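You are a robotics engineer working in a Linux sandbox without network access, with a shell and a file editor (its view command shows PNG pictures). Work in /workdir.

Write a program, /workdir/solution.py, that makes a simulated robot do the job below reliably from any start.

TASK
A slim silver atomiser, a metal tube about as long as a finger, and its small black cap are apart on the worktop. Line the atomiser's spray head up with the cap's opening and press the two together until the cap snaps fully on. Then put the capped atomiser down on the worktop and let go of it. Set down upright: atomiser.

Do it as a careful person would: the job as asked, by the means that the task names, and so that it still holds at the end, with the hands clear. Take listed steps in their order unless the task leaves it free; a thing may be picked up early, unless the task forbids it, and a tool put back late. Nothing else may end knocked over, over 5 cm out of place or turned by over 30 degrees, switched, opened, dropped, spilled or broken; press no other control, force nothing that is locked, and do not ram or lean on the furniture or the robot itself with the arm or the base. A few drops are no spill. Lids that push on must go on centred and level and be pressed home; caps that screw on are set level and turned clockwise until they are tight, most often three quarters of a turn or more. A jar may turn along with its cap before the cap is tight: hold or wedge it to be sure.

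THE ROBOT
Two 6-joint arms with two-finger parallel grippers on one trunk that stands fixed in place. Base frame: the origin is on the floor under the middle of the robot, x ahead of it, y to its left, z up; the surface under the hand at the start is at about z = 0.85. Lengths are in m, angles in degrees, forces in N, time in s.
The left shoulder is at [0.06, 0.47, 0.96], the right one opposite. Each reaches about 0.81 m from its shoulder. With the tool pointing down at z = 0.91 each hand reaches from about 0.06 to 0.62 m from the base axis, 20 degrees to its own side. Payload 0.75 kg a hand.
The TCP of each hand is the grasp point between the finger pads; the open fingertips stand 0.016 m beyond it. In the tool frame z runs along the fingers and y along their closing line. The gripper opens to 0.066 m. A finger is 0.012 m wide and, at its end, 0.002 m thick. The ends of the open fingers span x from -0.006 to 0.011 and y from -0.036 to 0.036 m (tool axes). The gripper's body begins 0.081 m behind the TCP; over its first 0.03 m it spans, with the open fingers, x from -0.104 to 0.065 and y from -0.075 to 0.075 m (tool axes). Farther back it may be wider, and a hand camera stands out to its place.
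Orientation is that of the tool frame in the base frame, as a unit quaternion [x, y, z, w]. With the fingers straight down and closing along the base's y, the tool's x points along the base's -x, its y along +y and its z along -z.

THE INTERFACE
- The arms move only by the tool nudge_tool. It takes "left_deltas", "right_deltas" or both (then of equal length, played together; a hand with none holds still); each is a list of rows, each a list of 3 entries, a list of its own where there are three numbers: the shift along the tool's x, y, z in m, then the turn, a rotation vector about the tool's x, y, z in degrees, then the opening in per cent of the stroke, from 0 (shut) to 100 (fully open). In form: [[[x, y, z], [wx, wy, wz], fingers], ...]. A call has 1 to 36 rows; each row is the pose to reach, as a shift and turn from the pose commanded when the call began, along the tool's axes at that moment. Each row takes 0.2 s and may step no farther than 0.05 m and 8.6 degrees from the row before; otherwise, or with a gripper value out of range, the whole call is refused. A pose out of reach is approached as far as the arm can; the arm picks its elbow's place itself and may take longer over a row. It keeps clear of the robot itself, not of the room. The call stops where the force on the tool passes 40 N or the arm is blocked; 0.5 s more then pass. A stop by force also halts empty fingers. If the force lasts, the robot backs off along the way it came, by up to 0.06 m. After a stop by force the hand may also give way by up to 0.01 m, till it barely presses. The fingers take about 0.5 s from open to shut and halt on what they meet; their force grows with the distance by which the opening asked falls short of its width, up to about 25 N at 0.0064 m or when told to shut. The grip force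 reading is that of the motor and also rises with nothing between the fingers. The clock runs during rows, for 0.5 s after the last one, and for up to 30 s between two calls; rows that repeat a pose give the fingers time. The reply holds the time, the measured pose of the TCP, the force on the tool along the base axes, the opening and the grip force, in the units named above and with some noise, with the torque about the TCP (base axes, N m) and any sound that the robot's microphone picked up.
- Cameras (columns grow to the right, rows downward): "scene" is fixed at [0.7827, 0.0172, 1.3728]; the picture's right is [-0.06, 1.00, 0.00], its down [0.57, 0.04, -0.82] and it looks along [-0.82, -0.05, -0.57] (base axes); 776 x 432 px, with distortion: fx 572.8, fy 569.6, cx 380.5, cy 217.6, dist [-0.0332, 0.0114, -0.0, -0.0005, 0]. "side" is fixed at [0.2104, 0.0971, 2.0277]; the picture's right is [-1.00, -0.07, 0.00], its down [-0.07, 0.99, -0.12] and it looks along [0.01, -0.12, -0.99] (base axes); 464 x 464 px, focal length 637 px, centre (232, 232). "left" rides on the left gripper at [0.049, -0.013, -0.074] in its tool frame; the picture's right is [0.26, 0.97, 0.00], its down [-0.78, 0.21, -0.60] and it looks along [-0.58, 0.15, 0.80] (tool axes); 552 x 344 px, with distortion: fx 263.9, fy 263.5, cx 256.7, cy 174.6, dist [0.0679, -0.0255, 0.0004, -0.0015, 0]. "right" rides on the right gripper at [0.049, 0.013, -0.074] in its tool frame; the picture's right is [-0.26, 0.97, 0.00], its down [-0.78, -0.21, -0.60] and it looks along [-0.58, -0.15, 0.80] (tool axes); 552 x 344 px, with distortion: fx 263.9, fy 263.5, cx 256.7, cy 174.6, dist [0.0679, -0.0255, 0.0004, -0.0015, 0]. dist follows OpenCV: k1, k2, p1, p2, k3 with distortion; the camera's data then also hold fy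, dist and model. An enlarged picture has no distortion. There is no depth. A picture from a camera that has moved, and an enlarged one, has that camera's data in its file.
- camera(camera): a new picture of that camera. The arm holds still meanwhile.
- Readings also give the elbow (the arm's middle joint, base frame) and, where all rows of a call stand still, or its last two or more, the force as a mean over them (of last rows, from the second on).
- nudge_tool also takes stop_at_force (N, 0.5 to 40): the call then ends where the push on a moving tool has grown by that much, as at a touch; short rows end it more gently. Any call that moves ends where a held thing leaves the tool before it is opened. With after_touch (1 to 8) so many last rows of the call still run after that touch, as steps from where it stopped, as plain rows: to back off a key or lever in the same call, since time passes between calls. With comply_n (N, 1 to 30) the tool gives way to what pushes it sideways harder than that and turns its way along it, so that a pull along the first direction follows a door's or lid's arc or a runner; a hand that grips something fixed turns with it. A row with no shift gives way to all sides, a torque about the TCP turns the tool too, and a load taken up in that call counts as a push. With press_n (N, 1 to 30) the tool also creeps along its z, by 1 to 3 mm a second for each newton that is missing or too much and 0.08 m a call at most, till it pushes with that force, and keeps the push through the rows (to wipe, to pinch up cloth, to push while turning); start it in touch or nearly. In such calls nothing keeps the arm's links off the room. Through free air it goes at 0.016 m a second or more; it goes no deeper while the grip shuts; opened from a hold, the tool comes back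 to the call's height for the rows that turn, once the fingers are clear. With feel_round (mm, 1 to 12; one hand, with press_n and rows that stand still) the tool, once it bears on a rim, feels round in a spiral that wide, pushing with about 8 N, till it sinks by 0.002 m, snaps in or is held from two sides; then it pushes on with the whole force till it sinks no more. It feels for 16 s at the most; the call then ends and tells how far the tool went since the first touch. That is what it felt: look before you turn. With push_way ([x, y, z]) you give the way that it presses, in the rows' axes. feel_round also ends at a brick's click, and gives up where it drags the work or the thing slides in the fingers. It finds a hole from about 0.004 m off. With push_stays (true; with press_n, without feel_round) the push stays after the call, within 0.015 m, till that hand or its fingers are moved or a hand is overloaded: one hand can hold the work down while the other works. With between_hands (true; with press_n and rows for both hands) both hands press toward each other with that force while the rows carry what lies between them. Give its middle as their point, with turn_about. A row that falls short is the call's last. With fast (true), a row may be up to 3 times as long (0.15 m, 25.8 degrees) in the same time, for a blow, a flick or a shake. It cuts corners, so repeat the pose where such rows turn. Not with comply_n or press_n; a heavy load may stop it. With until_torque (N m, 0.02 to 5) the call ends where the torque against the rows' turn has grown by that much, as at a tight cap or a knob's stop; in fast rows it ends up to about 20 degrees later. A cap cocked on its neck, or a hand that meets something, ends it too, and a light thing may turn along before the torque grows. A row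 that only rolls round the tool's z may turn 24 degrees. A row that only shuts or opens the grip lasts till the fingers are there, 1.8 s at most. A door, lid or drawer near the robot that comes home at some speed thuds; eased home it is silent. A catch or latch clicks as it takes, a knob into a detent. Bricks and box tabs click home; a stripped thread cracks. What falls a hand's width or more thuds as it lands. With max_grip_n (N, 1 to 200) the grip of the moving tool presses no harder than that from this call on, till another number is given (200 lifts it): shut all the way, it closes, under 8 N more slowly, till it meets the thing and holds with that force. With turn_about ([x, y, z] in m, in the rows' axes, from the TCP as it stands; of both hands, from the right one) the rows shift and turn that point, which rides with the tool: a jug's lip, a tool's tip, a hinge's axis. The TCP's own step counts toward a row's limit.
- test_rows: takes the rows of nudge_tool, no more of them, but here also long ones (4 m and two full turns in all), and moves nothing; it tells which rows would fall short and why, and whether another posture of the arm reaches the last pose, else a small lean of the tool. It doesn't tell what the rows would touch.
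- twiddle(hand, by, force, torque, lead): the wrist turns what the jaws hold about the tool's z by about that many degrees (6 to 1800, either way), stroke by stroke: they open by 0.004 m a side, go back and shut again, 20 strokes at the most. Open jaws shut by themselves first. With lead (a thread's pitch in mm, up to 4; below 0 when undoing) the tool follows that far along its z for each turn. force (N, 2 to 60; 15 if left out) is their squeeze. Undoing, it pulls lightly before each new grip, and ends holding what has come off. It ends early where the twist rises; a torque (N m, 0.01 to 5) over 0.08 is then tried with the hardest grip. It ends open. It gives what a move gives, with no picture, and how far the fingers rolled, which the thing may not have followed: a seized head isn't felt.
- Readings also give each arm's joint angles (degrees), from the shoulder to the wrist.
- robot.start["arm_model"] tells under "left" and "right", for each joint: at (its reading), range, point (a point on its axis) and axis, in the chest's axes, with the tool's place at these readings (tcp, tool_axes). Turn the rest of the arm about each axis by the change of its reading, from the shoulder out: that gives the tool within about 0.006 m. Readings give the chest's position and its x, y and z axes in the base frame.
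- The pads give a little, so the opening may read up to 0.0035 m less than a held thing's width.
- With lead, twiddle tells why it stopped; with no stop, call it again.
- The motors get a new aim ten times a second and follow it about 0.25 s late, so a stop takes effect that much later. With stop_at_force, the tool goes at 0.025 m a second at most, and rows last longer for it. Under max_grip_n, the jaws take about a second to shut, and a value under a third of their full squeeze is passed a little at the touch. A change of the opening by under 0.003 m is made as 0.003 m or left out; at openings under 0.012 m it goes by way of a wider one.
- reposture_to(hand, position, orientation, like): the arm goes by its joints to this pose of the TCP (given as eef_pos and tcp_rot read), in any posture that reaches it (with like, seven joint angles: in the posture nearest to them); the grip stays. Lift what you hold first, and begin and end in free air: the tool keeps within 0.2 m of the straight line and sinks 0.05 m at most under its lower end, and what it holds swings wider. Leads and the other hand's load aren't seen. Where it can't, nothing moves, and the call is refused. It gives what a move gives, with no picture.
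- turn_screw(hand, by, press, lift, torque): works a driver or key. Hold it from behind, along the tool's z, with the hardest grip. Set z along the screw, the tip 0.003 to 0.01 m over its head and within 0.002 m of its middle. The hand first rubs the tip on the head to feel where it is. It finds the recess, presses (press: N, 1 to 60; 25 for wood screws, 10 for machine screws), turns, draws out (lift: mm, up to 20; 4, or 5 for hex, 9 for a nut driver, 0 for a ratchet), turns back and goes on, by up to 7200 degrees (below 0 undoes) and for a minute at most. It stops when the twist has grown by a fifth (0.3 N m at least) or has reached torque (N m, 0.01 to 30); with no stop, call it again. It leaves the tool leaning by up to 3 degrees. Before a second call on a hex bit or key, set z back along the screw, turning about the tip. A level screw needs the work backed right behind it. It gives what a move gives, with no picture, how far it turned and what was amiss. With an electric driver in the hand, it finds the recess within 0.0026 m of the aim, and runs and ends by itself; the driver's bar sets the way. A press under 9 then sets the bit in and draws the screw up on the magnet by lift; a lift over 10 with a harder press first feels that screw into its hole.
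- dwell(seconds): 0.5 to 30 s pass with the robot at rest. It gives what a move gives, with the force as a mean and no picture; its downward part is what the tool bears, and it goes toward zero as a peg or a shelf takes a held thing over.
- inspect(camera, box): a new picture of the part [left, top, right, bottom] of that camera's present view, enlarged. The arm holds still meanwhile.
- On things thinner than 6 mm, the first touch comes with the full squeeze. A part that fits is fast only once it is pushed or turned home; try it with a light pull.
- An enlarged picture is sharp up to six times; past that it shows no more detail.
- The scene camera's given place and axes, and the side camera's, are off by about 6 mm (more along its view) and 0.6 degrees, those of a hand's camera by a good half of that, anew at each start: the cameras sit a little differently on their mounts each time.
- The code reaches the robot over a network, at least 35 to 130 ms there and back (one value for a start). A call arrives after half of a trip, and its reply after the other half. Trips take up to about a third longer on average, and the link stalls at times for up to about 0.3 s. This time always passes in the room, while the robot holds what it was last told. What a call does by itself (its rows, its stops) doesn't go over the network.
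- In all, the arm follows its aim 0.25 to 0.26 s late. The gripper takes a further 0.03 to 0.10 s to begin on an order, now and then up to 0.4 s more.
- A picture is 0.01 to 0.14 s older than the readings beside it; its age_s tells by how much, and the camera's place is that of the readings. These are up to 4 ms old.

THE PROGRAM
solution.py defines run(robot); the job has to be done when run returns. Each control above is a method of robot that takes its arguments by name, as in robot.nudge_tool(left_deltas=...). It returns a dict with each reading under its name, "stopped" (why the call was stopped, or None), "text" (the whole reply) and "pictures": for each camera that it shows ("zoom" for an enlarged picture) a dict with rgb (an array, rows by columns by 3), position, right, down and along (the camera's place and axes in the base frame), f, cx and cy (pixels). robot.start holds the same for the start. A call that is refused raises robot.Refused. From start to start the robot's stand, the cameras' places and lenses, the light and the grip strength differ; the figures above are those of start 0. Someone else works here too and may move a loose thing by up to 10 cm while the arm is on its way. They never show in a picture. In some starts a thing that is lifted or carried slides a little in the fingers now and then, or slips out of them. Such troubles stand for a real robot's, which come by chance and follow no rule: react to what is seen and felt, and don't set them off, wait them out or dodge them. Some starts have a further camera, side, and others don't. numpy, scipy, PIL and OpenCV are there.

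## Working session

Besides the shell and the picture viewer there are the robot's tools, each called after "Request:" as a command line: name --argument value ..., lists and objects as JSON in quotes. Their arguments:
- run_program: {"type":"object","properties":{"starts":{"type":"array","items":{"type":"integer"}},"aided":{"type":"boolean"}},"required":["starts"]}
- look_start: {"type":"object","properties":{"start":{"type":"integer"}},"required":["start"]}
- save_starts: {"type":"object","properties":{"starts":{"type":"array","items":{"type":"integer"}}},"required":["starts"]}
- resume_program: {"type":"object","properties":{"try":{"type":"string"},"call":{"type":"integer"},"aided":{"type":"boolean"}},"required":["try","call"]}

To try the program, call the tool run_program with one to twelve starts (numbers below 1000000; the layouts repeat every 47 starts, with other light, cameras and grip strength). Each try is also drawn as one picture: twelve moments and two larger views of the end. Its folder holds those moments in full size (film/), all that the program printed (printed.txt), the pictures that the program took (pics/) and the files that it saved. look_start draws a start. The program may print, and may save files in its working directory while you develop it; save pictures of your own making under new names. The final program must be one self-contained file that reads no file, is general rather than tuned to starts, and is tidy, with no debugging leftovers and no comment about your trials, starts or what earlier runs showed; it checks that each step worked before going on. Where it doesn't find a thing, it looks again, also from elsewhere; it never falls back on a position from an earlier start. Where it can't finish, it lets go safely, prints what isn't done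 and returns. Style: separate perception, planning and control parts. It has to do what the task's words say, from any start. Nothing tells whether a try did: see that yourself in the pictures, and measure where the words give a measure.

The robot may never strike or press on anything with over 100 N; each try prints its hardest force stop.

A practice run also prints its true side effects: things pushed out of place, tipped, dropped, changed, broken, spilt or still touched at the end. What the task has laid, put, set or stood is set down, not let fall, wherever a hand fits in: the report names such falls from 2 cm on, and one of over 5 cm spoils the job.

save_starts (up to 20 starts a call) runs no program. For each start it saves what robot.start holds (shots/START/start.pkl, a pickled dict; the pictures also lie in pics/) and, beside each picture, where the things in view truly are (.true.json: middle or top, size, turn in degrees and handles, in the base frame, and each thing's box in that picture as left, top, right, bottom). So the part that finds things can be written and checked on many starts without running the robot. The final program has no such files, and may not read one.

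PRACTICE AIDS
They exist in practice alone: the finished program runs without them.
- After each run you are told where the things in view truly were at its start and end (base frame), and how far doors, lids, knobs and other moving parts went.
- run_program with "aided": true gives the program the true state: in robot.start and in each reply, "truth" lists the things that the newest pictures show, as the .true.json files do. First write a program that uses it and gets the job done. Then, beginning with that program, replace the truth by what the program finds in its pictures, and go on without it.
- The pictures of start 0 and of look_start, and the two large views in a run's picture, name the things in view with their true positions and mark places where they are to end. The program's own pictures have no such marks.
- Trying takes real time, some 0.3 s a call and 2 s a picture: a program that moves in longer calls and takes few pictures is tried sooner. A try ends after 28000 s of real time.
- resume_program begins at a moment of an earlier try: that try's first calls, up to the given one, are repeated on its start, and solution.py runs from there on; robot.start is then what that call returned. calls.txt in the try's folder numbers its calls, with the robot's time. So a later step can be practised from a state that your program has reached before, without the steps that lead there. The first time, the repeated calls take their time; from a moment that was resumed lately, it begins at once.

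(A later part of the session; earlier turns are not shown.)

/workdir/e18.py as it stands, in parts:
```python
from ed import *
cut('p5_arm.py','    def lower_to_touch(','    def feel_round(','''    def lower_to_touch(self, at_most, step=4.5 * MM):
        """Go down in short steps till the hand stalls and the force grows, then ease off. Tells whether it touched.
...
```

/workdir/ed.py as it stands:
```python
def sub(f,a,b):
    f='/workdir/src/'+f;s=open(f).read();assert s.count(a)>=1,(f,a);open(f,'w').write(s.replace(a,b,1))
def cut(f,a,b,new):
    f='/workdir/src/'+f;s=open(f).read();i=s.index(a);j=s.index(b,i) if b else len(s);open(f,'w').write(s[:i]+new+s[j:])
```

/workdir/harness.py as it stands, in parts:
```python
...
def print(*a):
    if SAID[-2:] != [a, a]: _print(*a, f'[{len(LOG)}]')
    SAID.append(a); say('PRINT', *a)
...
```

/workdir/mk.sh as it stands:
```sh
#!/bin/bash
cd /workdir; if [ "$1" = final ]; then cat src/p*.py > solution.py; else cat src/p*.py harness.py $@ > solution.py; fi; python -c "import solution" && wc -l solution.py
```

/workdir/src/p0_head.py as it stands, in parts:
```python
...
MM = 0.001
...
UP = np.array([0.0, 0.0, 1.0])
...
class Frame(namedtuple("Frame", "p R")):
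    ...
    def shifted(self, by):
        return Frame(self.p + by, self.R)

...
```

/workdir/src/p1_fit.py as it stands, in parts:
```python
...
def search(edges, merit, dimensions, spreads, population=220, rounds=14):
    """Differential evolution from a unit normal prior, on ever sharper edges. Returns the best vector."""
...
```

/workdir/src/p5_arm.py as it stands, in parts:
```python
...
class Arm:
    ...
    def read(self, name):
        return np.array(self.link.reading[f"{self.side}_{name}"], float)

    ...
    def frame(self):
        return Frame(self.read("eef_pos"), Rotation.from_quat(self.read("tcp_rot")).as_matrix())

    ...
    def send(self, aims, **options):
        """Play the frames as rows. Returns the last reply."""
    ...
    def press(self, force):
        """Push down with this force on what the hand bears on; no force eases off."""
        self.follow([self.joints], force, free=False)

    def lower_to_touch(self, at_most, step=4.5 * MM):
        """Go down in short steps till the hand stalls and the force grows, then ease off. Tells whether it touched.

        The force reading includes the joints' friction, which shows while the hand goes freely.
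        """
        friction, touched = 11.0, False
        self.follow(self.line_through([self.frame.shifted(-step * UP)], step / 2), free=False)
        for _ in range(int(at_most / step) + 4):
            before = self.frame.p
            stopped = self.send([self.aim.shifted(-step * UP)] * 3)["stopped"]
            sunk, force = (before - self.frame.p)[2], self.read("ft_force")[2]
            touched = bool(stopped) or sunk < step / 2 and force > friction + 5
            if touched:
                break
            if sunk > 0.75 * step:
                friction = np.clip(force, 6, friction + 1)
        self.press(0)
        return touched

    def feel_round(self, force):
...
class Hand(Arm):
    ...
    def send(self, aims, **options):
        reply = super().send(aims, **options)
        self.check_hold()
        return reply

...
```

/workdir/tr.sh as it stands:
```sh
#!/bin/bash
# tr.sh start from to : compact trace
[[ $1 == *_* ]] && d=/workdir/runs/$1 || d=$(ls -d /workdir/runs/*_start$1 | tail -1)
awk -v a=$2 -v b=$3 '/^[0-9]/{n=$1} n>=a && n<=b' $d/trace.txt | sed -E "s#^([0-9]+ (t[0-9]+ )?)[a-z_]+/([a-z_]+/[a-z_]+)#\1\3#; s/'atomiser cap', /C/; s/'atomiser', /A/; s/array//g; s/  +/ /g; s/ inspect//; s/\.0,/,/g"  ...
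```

```bash
cd /workdir && ./tr.sh 034_start113 5 116 'lower_to_touch r\|lower_to_touch l' | cut -c1-120
```

```text
5 t17 pick_up/swing_to r 36 [ 382.2 -112.6 951.9] w 0.066 Fz 7.1 
6 t18 pick_up/swing_to r 4 [ 380.5 -103.7 947.5] w 0.066 Fz 6.9 
7 find_again/find right camera []
8 find/decide right []
 fit atomis 0.34 [ 364.6 -105.4 856.1] [-1. -0.05 0.04] moved [-0.9 -1.2 -1.6] 3.6
 fit atomis 0.35 [ 364.6 -105.4 856. ] [-1. -0.05 0.06] moved [-10.8 -2.1 4.9] 4.2
 fit atomis 0.09 [ 364.3 -105.7 863. ] [1. 0.07 0.02] moved [-1.2 -1.5 5.2] 3.7
 fit atomis 0.14 [ 370.3 -105.5 870.9] [ 1. 0.05 -0.03] moved [-5.2 -2.2 19.9] 3.3
9 t23 move/move r 5 [ 364.2 -105.3 893.1] w 0.0501 Fz 6.7 
10 look_at/check right []
 fit atomis 0.08 [ 357.4 -115.4 859.4] [-0.99 -0.13 0.09] moved [ -7.2 -10. 3.3] 4.8
PRINT Starting over: the atomiser is no longer in front of the right hand.
11 t30 park/swing_to r 30 [ 279.7 -269.5 1050.5] w 0.0501 Fz 4.6 
12 search/find scene camera []
13 find/decide scene []
 fit atomis 0.17 [350.5 -38.8 858.9] [-0.94 0.34 0.04] moved [-0.4 2.8 1.2] 3.0
 fit atomis 0.06 [351.2 -38.8 858.9] [ 0.96 -0.27 0.05] moved [0.4 2.8 1.2] 6.7
14 find/decide scene []
 fit atomis 0.03 [532.4 -16.1 854.3] [ 0.23 0.97 -0.02] moved [-8.4 -6.2 -3.5] 3.4
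 fit atomis 0.08 [530.3 -10.4 855.7] [-0.15 -0.99 0.03] moved [-10.5 -0.5 -2. ] 8.2
15 find/decide scene []
 fit atomis 0.06 [ 527.6 -349.5 894.4] [ 0. -0.03 1. ] moved [ 2.2 -12.8 1.4] 1.6
16 search/find side camera []
17 find/decide side []
 fit atomis 0.29 [350. -27.7 859.1] [-0.94 0.34 -0.04] moved [-0.6 0.4 1.4] 2.2
 fit atomis 0.0 [344.1 -33.5 856.5] [ 0.95 -0.3 0.02] moved [-6.5 -5.4 -1.3] 2.1
18 find/decide side []
 fit atomis 0.03 [544.2 29.8 858. ] [ 0.58 0.82 -0.04] moved [4. 7.2 0.3] 7.2
 fit atomis -0.02 [537.3 29. 856.8] [-0.47 -0.88 0.02] moved [-3. 6.5 -1. ] 1.4
19 find/decide side []
 fit atomis 0.06 [562.5 129.5 857.2] [-0.78 0.62 -0. ] moved [ 9.5 -0.9 -0.6] 0.8
 fit atomis 0.07 [559.6 131.2 858. ] [ 0.85 -0.52 -0.07] moved [6.6 0.9 0.2] 8.7
20 t42 cameras/swing_to l 13 [ 260.9 101. 1065.6] w 0.066 Fz -9.7 
21 search/find left camera []
22 t44 cameras/swing_to l 9 [ 378.4 99.5 1070. ] w 0.066 Fz -8.6 
23 search/find left camera []
24 find/decide left []
 fit atomis 0.22 [340.7 -27. 871.8] [-0.96 0.26 -0.08] moved [ 1.7 3.4 14.1] 4.7
 fit atomis 0.04 [342.5 -27.8 870.1] [ 0.94 -0.35 0.03] moved [ 3.6 2.7 12.3] 3.9
25 find/decide left []
 fit atomis 0.08 [522.3 134.7 897.3] [ 0.03 -0.04 1. ] moved [ 3.1 10.2 4.3] 2.7
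26 find/decide left []
 fit atomis 0.06 [535.7 208. 858. ] [ 0.7 0.71 -0.02] moved [ 3.4 -3. 0.3] 1.7
 fit atomis 0.02 [529.4 210.9 855.8] [-0.66 -0.75 0. ] moved [-2.9 -0.1 -2. ] 2.0
27 find/decide left []
 fit atomis 0.02 [511.5 195. 898.8] [-0.02 0.04 1. ] moved [ 3.9 -4.5 5.8] 2.8
28 t53 cameras/swing_to l 17 [ 281.9 301.2 1073.3] w 0.066 Fz 7.7 
29 search/find left camera []
30 find/decide left []
 fit atomis 0.08 [ 633. -146.9 849.6] [-0.99 -0.15 -0. ] moved [-1.3 2.9 -8.2] 2.4
 fit atomis 0.07 [ 633. -147.5 849.3] [ 0.99 0.13 -0. ] moved [-1.3 2.3 -8.4] 1.1
31 t57 park/swing_to l 7 [ 280.3 270. 1049.3] w 0.066 Fz 5.9 
32 t60 cameras/swing_to r 13 [ 260.8 -101.7 1065.2] w 0.0501 Fz -9.4 
33 search/find right camera []
34 find/decide right []
 fit atomis 0.06 [556.4 -10.4 856.5] [-0.27 0.96 -0.02] moved [-2.8 3.5 -1.3] 2.7
 fit atomis 0.08 [558.7 -18.3 856.2] [ 0.18 -0.98 0.05] moved [-0.5 -4.4 -1.5] 3.8
35 find/decide right []
 fit atomis 0.04 [545.6 155.7 862.3] [-0.66 0.75 0.04] moved [ 0. -2.3 4.6] 8.6
 fit atomis 0.07 [529.1 167.9 862.8] [ 0.75 -0.67 0.01] moved [-16.5 10. 5.1] 1.9
36 find/decide right []
 fit atomis 0.11 [333.2 -22.4 858.2] [-0.96 0.27 0.01] moved [10.4 -1.4 0.5] 9.3
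 fit atomis 0.05 [332.4 -27.9 869.5] [ 0.97 -0.25 0.07] moved [ 9.6 -6.9 11.7] 11.3
37 find/decide right []
 fit atomis -0.01 [667.6 117.1 858.9] [ 0.01 1. -0. ] moved [ 1.8 -1.3 1.2] 3.0
 fit atomis -0.1 [670.6 119.5 856.6] [-0.1 -0.99 0.02] moved [ 4.8 1.1 -1.2] 2.6
38 t69 cameras/swing_to r 9 [ 379.7 -98.6 1070.7] w 0.0501 Fz -15.0 
39 search/find right camera []
40 find/decide right []
 fit atomis 0.11 [559.1 -18.5 857.7] [-0.26 0.97 0.04] moved [-1.9 5.2 -0. ] 2.2
 fit atomis 0.11 [553.8 -22.6 869. ] [ 0.25 -0.97 -0.04] moved [-7.2 1.1 11.3] 2.6
41 find/decide right []
 fit atomis 0.37 [338.6 -32.4 859.2] [-0.96 0.26 -0.01] moved [-8.3 4.4 1.5] 4.2
 fit atomis 0.16 [350.9 -39.8 871.2] [ 0.96 -0.27 0. ] moved [ 4. -3.1 13.4] 3.6
42 find/decide right []
 fit atomis 0.12 [417.1 -10. 889. ] [ 0.08 -0.1 0.99] moved [-3.5 -2.7 -4. ] 7.0
43 t78 cameras/swing_to r 18 [ 281.1 -300.6 1070.9] w 0.0501 Fz 7.3 
44 search/find right camera []
45 find/decide right []
 fit atomis 0.22 [ 535.5 -211.3 866.1] [-0.04 1. -0.01] moved [-10. 11.9 8.4] 0.6
 fit atomis 0.21 [ 537.1 -236.4 866. ] [ 0.08 -1. -0.02] moved [ -8.5 -13.2 8.3] 2.3
46 t81 park/swing_to r 7 [ 279.7 -271.7 1049.4] w 0.0501 Fz 7.3 
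47 t87 pick_up/swing_to r 25 [352.8 -31. 949.8] w 0.066 Fz -2.6 
48 find_again/find right camera []
49 find/decide right []
 fit atomis 0.38 [344.3 -35.3 855.5] [-0.96 0.29 0.03] moved [-0.4 0.5 -2.2] 2.3
 fit atomis 0.38 [344.2 -35.3 855.6] [-0.96 0.29 -0. ] moved [-5.8 -7.6 -3.6] 3.2
 fit atomis 0.17 [343. -35. 864.3] [ 0.96 -0.29 0.03] moved [-1.7 0.9 6.6] 2.4
 fit atomis 0.18 [343. -35. 864.4] [ 0.96 -0.29 0.05] moved [-7. -7.3 5.3] 2.9
50 t91 move/move r 5 [344.5 -33.1 893.4] w 0.0501 Fz 4.0 
51 look_at/check right []
 fit atomis 0.55 [347.1 -32. 856. ] [-0.96 0.29 0.03] moved [2.9 3.4 0.5] 0.3
52 t92 move/move r 2 [342.2 -31.1 891.5] w 0.0501 Fz -0.6 
61 t103 lower_to_touch/press r 2 [343.2 -27.1 869.5] w 0.0501 Fz -0.8 
62 look_at/check right camera []
 fit atomis 0.58 [348.7 -31.4 856.8] [-0.96 0.29 0.02] moved [ 1.5 0.5 -6. ] 0.8
63 t105 grasp/set_opening r 3 [343.4 -27.4 870. ] w 0.0141 Fz 0.2 
 >> grasp ('right', ([43.2, 61. ]), ([-0.4, 0. , 14.1]))
64 t107 move/move r 4 [343. -28.7 900.9] w 0.0 Fz 0.8 ['stopped in row 4 (right hand): the held thing left the tool; the
PRINT Starting over: the atomiser is not in the right hand.
65 t108 draw_back/set_opening r 3 [343. -28.7 900.8] w 0.0492 Fz 0.9 
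66 t110 move/move r 5 [321. -21.6 948.7] w 0.0492 Fz -9.3 
67 t116 park/swing_to r 25 [ 280.8 -273.3 1055.6] w 0.0492 Fz 7.0 
68 search/find scene camera []
69 find/decide scene []
 fit atomis 0.22 [363.3 -53.2 857.8] [-0.96 0.29 -0.02] moved [2.2 5.3 0.1] 2.5
 fit atomis 0.04 [361.8 -54.5 859.1] [ 0.98 -0.18 0.03] moved [0.7 4. 1.3] 4.7
70 find/decide scene []
 fit atomis 0.06 [ 524.1 -349.9 892.4] [-0.03 -0.01 1. ] moved [ -2.5 -13.6 -0.6] 1.7
71 find/decide scene []
 fit atomis 0.03 [530.8 -19.9 855. ] [0.2 0.98 0. ] moved [-9.5 -3.8 -2.8] 1.2
 fit atomis 0.08 [529.9 -10. 856.1] [-0.15 -0.99 0.03] moved [-10.5 6.1 -1.7] 4.2
72 find/decide scene []
 fit atomis 0.03 [571.3 -25.9 892.3] [-0.05 -0.05 1. ] moved [-1.3 -4.1 -0.7] 4.1
73 search/find side camera []
74 find/decide side []
 fit atomis 0.31 [360.6 -43.2 858.5] [-0.97 0.23 0.03] moved [0.1 0.3 0.7] 1.8
 fit atomis 0.01 [361.8 -42.1 858.8] [ 0.99 -0.15 0.02] moved [1.4 1.3 1. ] 5.0
75 t129 pick_up/swing_to r 27 [364.9 -46.7 948.5] w 0.066 Fz -2.1 
76 find_again/find right camera []
77 find/decide right []
 fit atomis 0.33 [355.2 -50.3 855.8] [-0.98 0.19 0.03] moved [-0.9 0.4 -1.9] 2.3
 fit atomis 0.35 [355.4 -50.3 855.7] [-0.98 0.19 0.09] moved [-5.2 -7.1 -2.7] 4.2
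 fit atomis 0.19 [354.4 -50.2 863.9] [ 0.98 -0.18 0.04] moved [-1.6 0.4 6.2] 2.9
 fit atomis 0.2 [354.5 -50.2 863.8] [ 0.98 -0.18 0.03] moved [-6.1 -7. 5.3] 4.4
78 t133 move/move r 5 [355.8 -48.1 894.9] w 0.0501 Fz 5.8 
79 look_at/check right []
 fit atomis 0.57 [357.7 -47.5 855.9] [-0.98 0.18 0.07] moved [2.4 2.8 0.2] 0.9
80 t135 move/move r 2 [353.1 -47.9 892.9] w 0.0501 Fz -0.9 
88 t144 lower_to_touch/press r 2 [353.7 -45.4 866.4] w 0.0504 Fz 0.7 
89 look_at/check right camera []
 fit atomis 0.56 [359.4 -46.8 856.9] [-0.98 0.18 0.07] moved [ 1.7 0.7 -2.7] 0.2
90 t146 grasp/set_opening r 3 [353.6 -45.2 866.5] w 0.0141 Fz 0.2 
 >> grasp ('right', ([43.1, 61.3]), ([ 1.3, 0. , 11.1]))
91 t147 move/move r 4 [352.7 -47.2 897.2] w 0.0141 Fz -9.8 
92 check_grip/look_at_load right camera []
 fit atomis 0.52 [358.5 -47.5 888. ] [-0.98 0.17 0.06] moved [0.1 1. 0.4] 1.0
 >> look_at_load (True, 'right', ([42.9, 61.8]), ([ 1.5, -1. , 10.7]))
93 t154 hold_upright/swing_to r 29 [ 369.3 -145.4 940. ] w 0.0141 Fz -6.8 
94 check_grip/look_at_load right camera []
 fit atomis 0.59 [ 370. -135.2 933.8] [ 0.02 -0.03 1. ] moved [ 0.3 1.2 -0.1] 1.1
 >> look_at_load (True, 'right', ([43. , 61.4]), ([ 0.9, -1.4, 11.8]))
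95 stand/true_axis scene []
 fit atomis 0.5 [ 378.3 -136.2 913.4] [0.09 0.05 0.99] moved [ 8.3 -0.9 -20.4] 6.0
 >> true_axis [1.2 0.8]
96 t156 move/move r 2 [ 368.1 -146.2 939.6] w 0.0141 Fz -6.0 
107 t168 lower_to_touch/press r 2 [ 370.1 -145.4 905.2] w 0.0141 Fz -3.1 
108 t170 brace/press r 2 [ 370. -145.5 905.2] w 0.0141 Fz -2.6 
109 t175 pick_up/swing_to l 24 [415.2 30.4 940.2] w 0.066 Fz -5.8 
110 find_again/find left camera []
111 find/decide left []
 fit cap 0.52 [397.6 34.8 864.2] [0.06 0.04 1. ] moved [-0.5 -0.7 1.7] 4.0
 fit cap 0.13 [398.3 37.5 851.5] [0.41 0.91 0.02] moved [-0.2 0.6 -6.2] 19.7
 fit cap 0.16 [403.3 37.6 865.3] [-0.97 0.26 0.05] moved [4.8 0.7 7.6] 16.5
 fit cap 0.15 [398.1 37.1 852.1] [ 0.43 0.9 -0.02] moved [-0.4 0.2 -5.7] 26.7
 fit cap 0.13 [398.4 37.4 852.4] [-0.55 -0.83 -0.13] moved [-13.4 9.1 -0.6] 19.1
 fit cap 0.14 [403.8 38.8 860.3] [ 0.95 -0.31 -0.02] moved [6.4 2.2 2.5] 12.6
PRINT Starting over: the cap has moved.
112 check_grip/look_at_load right camera []
 fit atomis 0.71 [ 370.8 -136.7 899.1] [-0.02 -0.06 1. ] moved [-0.2 -1.2 -0.2] 0.2
 >> look_at_load (True, 'right', ([43.1, 61.4]), ([ 1.5, -1.2, 10.8]))
113 t180 brace/press r 2 [ 370. -145.9 905.1] w 0.0141 Fz -0.2 
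114 t186 pick_up/swing_to l 23 [338. 70. 938.3] w 0.066 Fz -3.3 
115 find_again/find left camera []
116 find/decide left []
 fit cap 0.82 [407.9 48.9 855.2] [0.02 0.04 1. ] moved [10.4 -3.4 -7.3] 2.5
 fit cap 0.36 [398. 52.7 862.3] [-0.94 0.33 -0.11] moved [-8.2 3.3 4.6] 6.3
 fit cap 0.77 [408. 48.9 855.2] [0.05 0.03 1. ] moved [10.4 14.1 -9.1] 0.6
 fit cap 0.29 [404.9 50.1 864.2] [-0.97 0.25 0. ] moved [-1.2 0.7 6.4] 41.7
 fit cap 0.3 [410.8 48.1 860.2] [ 0.94 -0.33 0.06] moved [ 4.6 -1.3 2.5] 43.8
```

```bash
cd /workdir && ./tr.sh 034_start113 52 64 | cut -c1-120;  ./tr.sh 034_start113 80 90 | cut -c1-120; grep -h -A0 ">> grasp ('right" runs/03[34]_*/trace.txt | sed 's/array//g' | awk '{print $NF}' | tr -d '])' | sort -n | tr '\n' ' '
```

```text
52 t92 move/move r 2 [342.2 -31.1 891.5] w 0.0501 Fz -0.6 
53 t94 reach_round_lying/lower_to_touch r 3 [342.2 -31.2 887.4] w 0.0501 Fz 3.5 
54 t95 reach_round_lying/lower_to_touch r 3 [342.5 -29.8 885.4] w 0.0501 Fz 5.8 
55 t96 reach_round_lying/lower_to_touch r 3 [342.5 -29.8 881.2] w 0.0501 Fz 5.7 
56 t97 reach_round_lying/lower_to_touch r 3 [342.4 -29.7 876.2] w 0.0501 Fz 6.1 
57 t98 reach_round_lying/lower_to_touch r 3 [342.6 -29.2 871.1] w 0.0501 Fz 5.0 
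58 t100 reach_round_lying/lower_to_touch r 3 [342.5 -29.4 866.4] w 0.0501 Fz 6.0 
59 t101 reach_round_lying/lower_to_touch r 3 [342.5 -29.1 866.4] w 0.0504 Fz 10.2 
60 t102 reach_round_lying/lower_to_touch r 3 [342.7 -28.6 865.9] w 0.051 Fz 17.5 
61 t103 lower_to_touch/press r 2 [343.2 -27.1 869.5] w 0.0501 Fz -0.8 
62 look_at/check right camera []
 fit atomis 0.58 [348.7 -31.4 856.8] [-0.96 0.29 0.02] moved [ 1.5 0.5 -6. ] 0.8
63 t105 grasp/set_opening r 3 [343.4 -27.4 870. ] w 0.0141 Fz 0.2 
 >> grasp ('right', ([43.2, 61. ]), ([-0.4, 0. , 14.1]))
64 t107 move/move r 4 [343. -28.7 900.9] w 0.0 Fz 0.8 ['stopped in row 4 (right hand): the held thing left the tool; the
PRINT Starting over: the atomiser is not in the right hand.
80 t135 move/move r 2 [353.1 -47.9 892.9] w 0.0501 Fz -0.9 
81 t136 reach_round_lying/lower_to_touch r 3 [353.1 -47.6 888.1] w 0.0501 Fz 4.3 
82 t137 reach_round_lying/lower_to_touch r 3 [353.5 -46.5 884.8] w 0.0501 Fz 6.1 
83 t138 reach_round_lying/lower_to_touch r 3 [353.4 -46.2 880.6] w 0.0501 Fz 6.3 
84 t139 reach_round_lying/lower_to_touch r 3 [353.4 -46.5 876.6] w 0.0501 Fz 6.7 
85 t141 reach_round_lying/lower_to_touch r 3 [353.5 -46.5 872.4] w 0.0501 Fz 5.9 
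86 t142 reach_round_lying/lower_to_touch r 3 [353.7 -45.6 866.7] w 0.0501 Fz 5.5 
87 t143 reach_round_lying/lower_to_touch r 3 [353.7 -45.3 866.3] w 0.0504 Fz 11.5 
88 t144 lower_to_touch/press r 2 [353.7 -45.4 866.4] w 0.0504 Fz 0.7 
89 look_at/check right camera []
 fit atomis 0.56 [359.4 -46.8 856.9] [-0.98 0.18 0.07] moved [ 1.7 0.7 -2.7] 0.2
90 t146 grasp/set_opening r 3 [353.6 -45.2 866.5] w 0.0141 Fz 0.2 
 >> grasp ('right', ([43.1, 61.3]), ([ 1.3, 0. , 11.1]))
   -- -- -- -- -- -- -- -- -- -- -- -- -- -- -- -- -- -- -- -- -- -- -- -- -- -- -- -- -- -- -- -- -- -- 6.1 7.2 7.9 8. 8.1 8.6 8.8 9.2 9.9 10. 10.1 10.2 10.3 10.4 10.5 10.7 10.8 10.9 10.9 11.1 11.2 11.3 11.3 11.4 11.4 11.5 11.6 11.8 11.9 11.9 12.6 14.1 
```

```bash
cd /workdir && cat > h5.py <<'EOF'
import re,glob,numpy as np,collections
R=collections.defaultdict(list)
def pos(l):
    m=re.search(r'\[\s*(\S+)\s+(\S+)\s+([\d.]+)\s*\] w (\S+) Fz (\S+)',l);return np.array([float(m.group(k)) for k in (1,2,3,5)])
import sys
for d in sorted(glob.glob('runs/%s_start*'%(sys.argv[1] if len(sys.argv)>1 else '03[0-4]'))):
    L=[l for l in open(d+'/trace.txt').read().split('\n') if ' Fz ' in l]
    for i,l in enumerate(L):
        if 'lower_to_touch/press' in l:
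            tag=L[i-1].split()[2].split('/')[-2]
            a,b,c=pos(L[i-2]),pos(L[i-1]),pos(l)
            R[tag].append((c[2]-b[2],b[3],c[3],a[3],a[2]-b[2],np.linalg.norm((c-b)[:2]),d[5:],l.split()[0]))
for t,r in R.items():
    a=np.array([x[:6] for x in r]);print(t,len(r),'rise',np.percentile(a[:,0],[50,75,90,97,100]).round(1),'F before',np.percentile(a[:,1],[5,50,95]).round(1),'after',np.percentile(a[:,2],[5,50,95]).round(1))
    for x in sorted(r,key=lambda x:-x[0])[:7]: print('   ',np.round(x[:6],1),x[6:])
EOF
python h5.py
```

```text
close_in 42 rise [0.1 0.3 0.6 1.5 2.1] F before [11.7 13.4 17.1] after [-4.4 -1.4  2.1]
    [ 2.1 12.8  0.3  5.3  1.5  0.7] ('030_start39', '52')
    [ 1.8 15.9 -3.  10.5  0.1  0.4] ('030_start32', '1078')
    [ 0.7 16.1  1.9  8.8  0.2  0.9] ('030_start39', '89')
    [ 0.7 16.3 -1.4 10.3  0.   0.5] ('030_start32', '105')
    [ 0.6 16.1 -2.3  9.3  0.2  0.5] ('030_start31', '77')
    [ 0.5 16.3 -4.   7.7  0.2  0.4] ('030_start31', '38')
    [ 0.5 15.1 -3.1  9.6  0.2  0.3] ('030_start32', '518')
stand 102 rise [0.3 0.4 0.7 1.2 1.7] F before [11.3 12.9 14.8] after [-4.2 -2.2  0.5]
    [ 1.7 13.   1.6  8.7  0.3  2. ] ('034_start116', '40')
    [ 1.3 13.1 -1.4 10.4  0.3  0.9] ('031_start26', '109')
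    [ 1.3 11.4 -1.3 10.6  0.2  0.7] ('033_start17', '423')
    [ 1.2 13.3  0.5  9.9  0.4  1. ] ('031_start23', '465')
    [ 1.2 13.   0.4  9.6 -0.1  1.5] ('033_start11', '136')
    [ 1.2 12.2 -3.2  9.3  0.1  0.3] ('031_start25', '104')
    [ 1.1 13.4 -0.8  9.8  0.1  0.8] ('033_start18', '124')
slip_on 34 rise [0.2 0.2 0.3 0.5 0.6] F before [ 4.8 11.9 12.8] after [-2.2  1.2  4.3]
    [ 0.6 11.4  2.2 10.7  0.2  0.1] ('033_start18', '161')
    [ 0.5 12.3 -1.  10.8  0.3  0. ] ('030_start33', '183')
    [ 0.5 11.5  4.4  9.6  0.   0.4] ('032_start19', '172')
    [ 0.3 11.3  0.1 10.4  0.3  0.1] ('030_start30', '102')
    [ 0.3 12.1  2.3  9.7  0.3  0.4] ('030_start31', '206')
    [ 0.3 11.8  0.9  9.6  0.   0.3] ('031_start22', '115')
    [ 0.3 12.7 -2.3  9.   0.5  0.3] ('034_start113', '152')
lay_down 18 rise [0.2 0.2 0.7 3.  5. ] F before [11.7 14.4 18. ] after [-3.5 -1.3  4.2]
    [ 5.  12.4 -1.8  9.2  0.1  0.2] ('033_start17', '297')
    [ 1.  14.  -3.5 11.2  1.2  0.2] ('032_start27', '98')
    [ 0.5 17.9 -2.4 13.5  0.2  0.2] ('031_start23', '556')
    [ 0.3 16.5 -1.7  8.   0.6  0.1] ('030_start39', '71')
    [ 0.2 13.5 -1.7 10.9 -0.3  0.1] ('030_start31', '58')
    [ 0.2 15.7 -1.2 11.   1.   0.3] ('031_start27', '304')
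    [ 0.2 15.6 -3.5  8.3  1.2  0.1] ('033_start11', '97')
reach_round_lying 75 rise [0.1 0.2 0.7 2.1 3.6] F before [11.6 14.2 18.6] after [-3.7  0.1  4. ]
    [ 3.6 17.5 -0.8 10.2  0.5  1.6] ('034_start113', '61')
    [ 2.2 13.6 -1.6  9.5  0.1  0.5] ('033_start12', '23')
    [ 2.1 12.4  2.5  8.4  0.1  1.6] ('034_start115', '19')
    [ 2.  12.6 -3.6  9.8  0.   0.8] ('033_start17', '61')
    [ 1.5 12.9 -2.7  7.8  0.   0.9] ('031_start26', '181')
    [ 1.1 12.1 -2.3  5.6  0.6  1. ] ('031_start25', '18')
    [ 1.1 13.9 -0.8  9.2  0.5  0.8] ('034_start114', '19')
```

```bash
cd /workdir && ./tr.sh 034_start113 0 4 | cut -c1-120; ./tr.sh 034_start121 5 30 | cut -c1-120 | grep -v "fit atomis 0.0\|fit atomis -0"; python vw.py W520 034_start113:1,3,13,17,111 034_start121:23
```

```text
0 search/find scene camera []
1 find/decide scene []
 fit atomis 0.37 [ 375.5 -103.3 851.1] [-1. 0. 0.01] moved [ 7. 6.5 -6.7] 0.9
 fit atomis 0.09 [ 371.2 -109.8 861.1] [ 0.99 -0.06 0.08] moved [2.7 0. 3.4] 5.7
2 search/find scene camera []
3 find/decide scene []
 fit cap 0.63 [411.8 28.3 853. ] [-0.79 -0.6 -0.1 ] moved [ 4.1 2.4 -4.7] 6.0
 fit cap 0.49 [406.5 24.4 857.5] [0.07 0.03 1. ] moved [ 3.3 1.9 -5. ] 4.3
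 fit cap 0.1 [403.9 20.1 856. ] [0.98 0.22 0.01] moved [-3.9 -5.8 -1.7] 20.6
 fit cap 0.44 [411.1 27.8 854.5] [-0.8 -0.6 0.01] moved [ 3.3 1.9 -3.2] 44.9
4 t9 park/swing_to l 17 [ 278.3 270.3 1051.2] w 0.066 Fz 6.6 
5 search/find side camera []
6 find/decide side []
7 find/decide side []
8 t14 park/swing_to l 17 [ 277.8 271.1 1051.7] w 0.066 Fz 7.8 
9 t18 park/swing_to r 17 [ 279.7 -269.8 1052.1] w 0.066 Fz 6.5 
10 search/find scene camera []
11 find/decide scene []
 fit atomis 0.27 [366.8 -99.7 856.3] [-1. 0.01 0.02] moved [-6.2 -2.9 -1.4] 2.4
12 find/decide scene []
13 find/decide scene []
 fit atomis 0.11 [418.7 45.1 892.9] [-0.05 0.04 1. ] moved [ 2.2 0.9 -0.1] 3.6
14 find/decide scene []
15 search/find side camera []
16 find/decide side []
 fit atomis 0.37 [372.1 -95.7 858.4] [-1. -0. 0.03] moved [-0.1 -0.8 0.7] 2.0
17 search/find scene camera []
18 find/decide scene []
 fit cap 0.71 [400.5 32.7 861.8] [ 0.01 -0. 1. ] moved [-0.8 0. -0.7] 0.5
 fit cap 0.29 [401.2 33.3 858.9] [-0.8 -0.6 0.01] moved [1.8 2. 1.1] 1.8
 fit cap 0.11 [392.1 32.1 858.5] [-0.62 0.78 0.01] moved [-9.2 -0.4 0.7] 13.7
 fit cap 0.3 [401.3 33.3 859. ] [ 0.8 0.6 -0. ] moved [1.9 2. 1.3] 43.2
 fit cap 0.29 [401.5 33.5 859.5] [-0.8 -0.6 -0. ] moved [2.1 2.2 1.8] 46.7
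19 t37 pick_up/swing_to r 31 [375.7 -97.9 946.7] w 0.066 Fz -1.6 
20 find_again/find right camera []
21 find/decide right []
 fit atomis 0.38 [ 368.4 -102.2 856. ] [-1. -0. 0.02] moved [-2.4 -0.9 -1.7] 2.9
 fit atomis 0.38 [ 368.5 -102.2 856. ] [-1. -0. 0.02] moved [-3.7 -6.5 -2.4] 0.8
 fit atomis 0.13 [ 369.4 -102.7 855.3] [ 1. 0.08 -0.03] moved [-1.5 -1.4 -2.5] 7.4
 fit atomis 0.13 [ 369.6 -102.7 855.2] [ 1. 0.08 -0.05] moved [-2.6 -7. -3.2] 4.7
22 t41 move/move r 5 [ 368.4 -101.6 895.6] w 0.05 Fz 6.0 
23 look_at/check right []
 fit atomis 0.25 [385.8 -95.3 841.4] [-1. 0.04 0.04] moved [ 17.3 6.8 -14.7] 2.8
PRINT Starting over: the atomiser is no longer in front of the right hand.
24 t48 park/swing_to r 29 [ 277.9 -268.7 1051.4] w 0.05 Fz 4.6 
25 search/find scene camera []
26 find/decide scene []
 fit atomis 0.43 [347.2 -55.6 854.2] [-0. -1. 0.03] moved [-4.7 -2.5 -3.6] 6.7
27 t57 pick_up/swing_to r 34 [347.2 -53.7 942.1] w 0.066 Fz -0.7 
28 find_again/find right camera []
29 find/decide right []
 fit atomis 0.17 [347.8 -56.1 856.1] [-0.08 1. -0.02] moved [-2.7 -0.7 -1.6] 4.1
 fit atomis 0.41 [347.9 -57.1 856.3] [-0. -1. 0.03] moved [ 0.7 -1.5 2.1] 0.1
 fit atomis 0.41 [347.9 -57.1 856.3] [-0. -1. 0.03] moved [-2.7 -1.6 -1.5] 1.7
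 fit atomis 0.2 [346. -56.2 856.1] [-0.02 1. -0.01] moved [-1.2 -0.7 1.9] 1.8
30 t62 move/move r 5 [348.5 -55.7 896.4] w 0.05 Fz 6.0 
```

View /workdir/m.png

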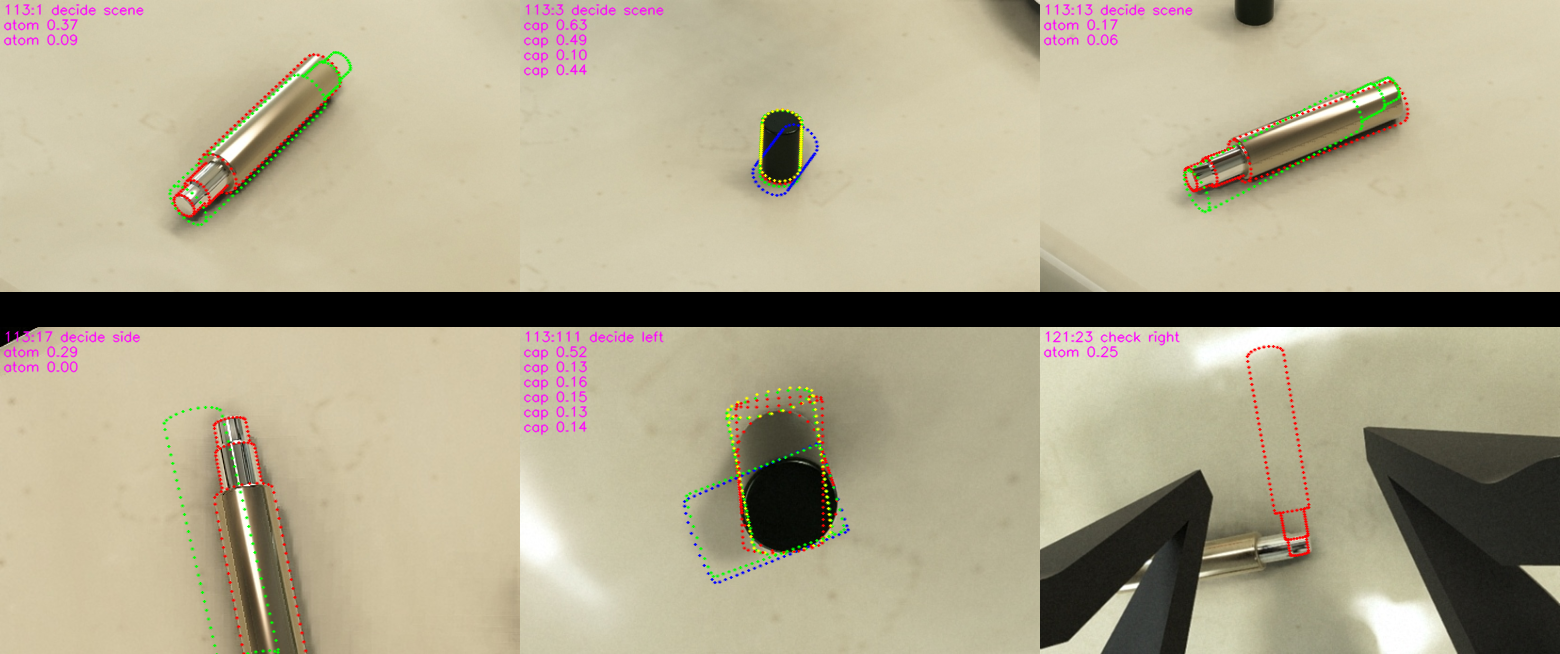

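```bash
cd /workdir && python - <<'EOF'
from ed import *
sub('p5_arm.py','''        self.press(0)
        return touched
''','''        lowest = self.frame.p[2]
        self.press(0)
        for _ in range(5):
            if touched and self.frame.p[2] > lowest + 1.2 * MM:
                self.send([self.aim.shifted(-2.5 * MM * UP)] * 3)
        return touched
''')
sub('p5_arm.py','''        The force reading includes the joints' friction, which shows while the hand goes freely.
''','''        The force reading includes the joints' friction, which shows while the hand goes freely. If easing off
        lifts the hand, it is set down again.
''')
EOF
./mk.sh; cp -r src old/src_035
```

```text
1808 solution.py
```

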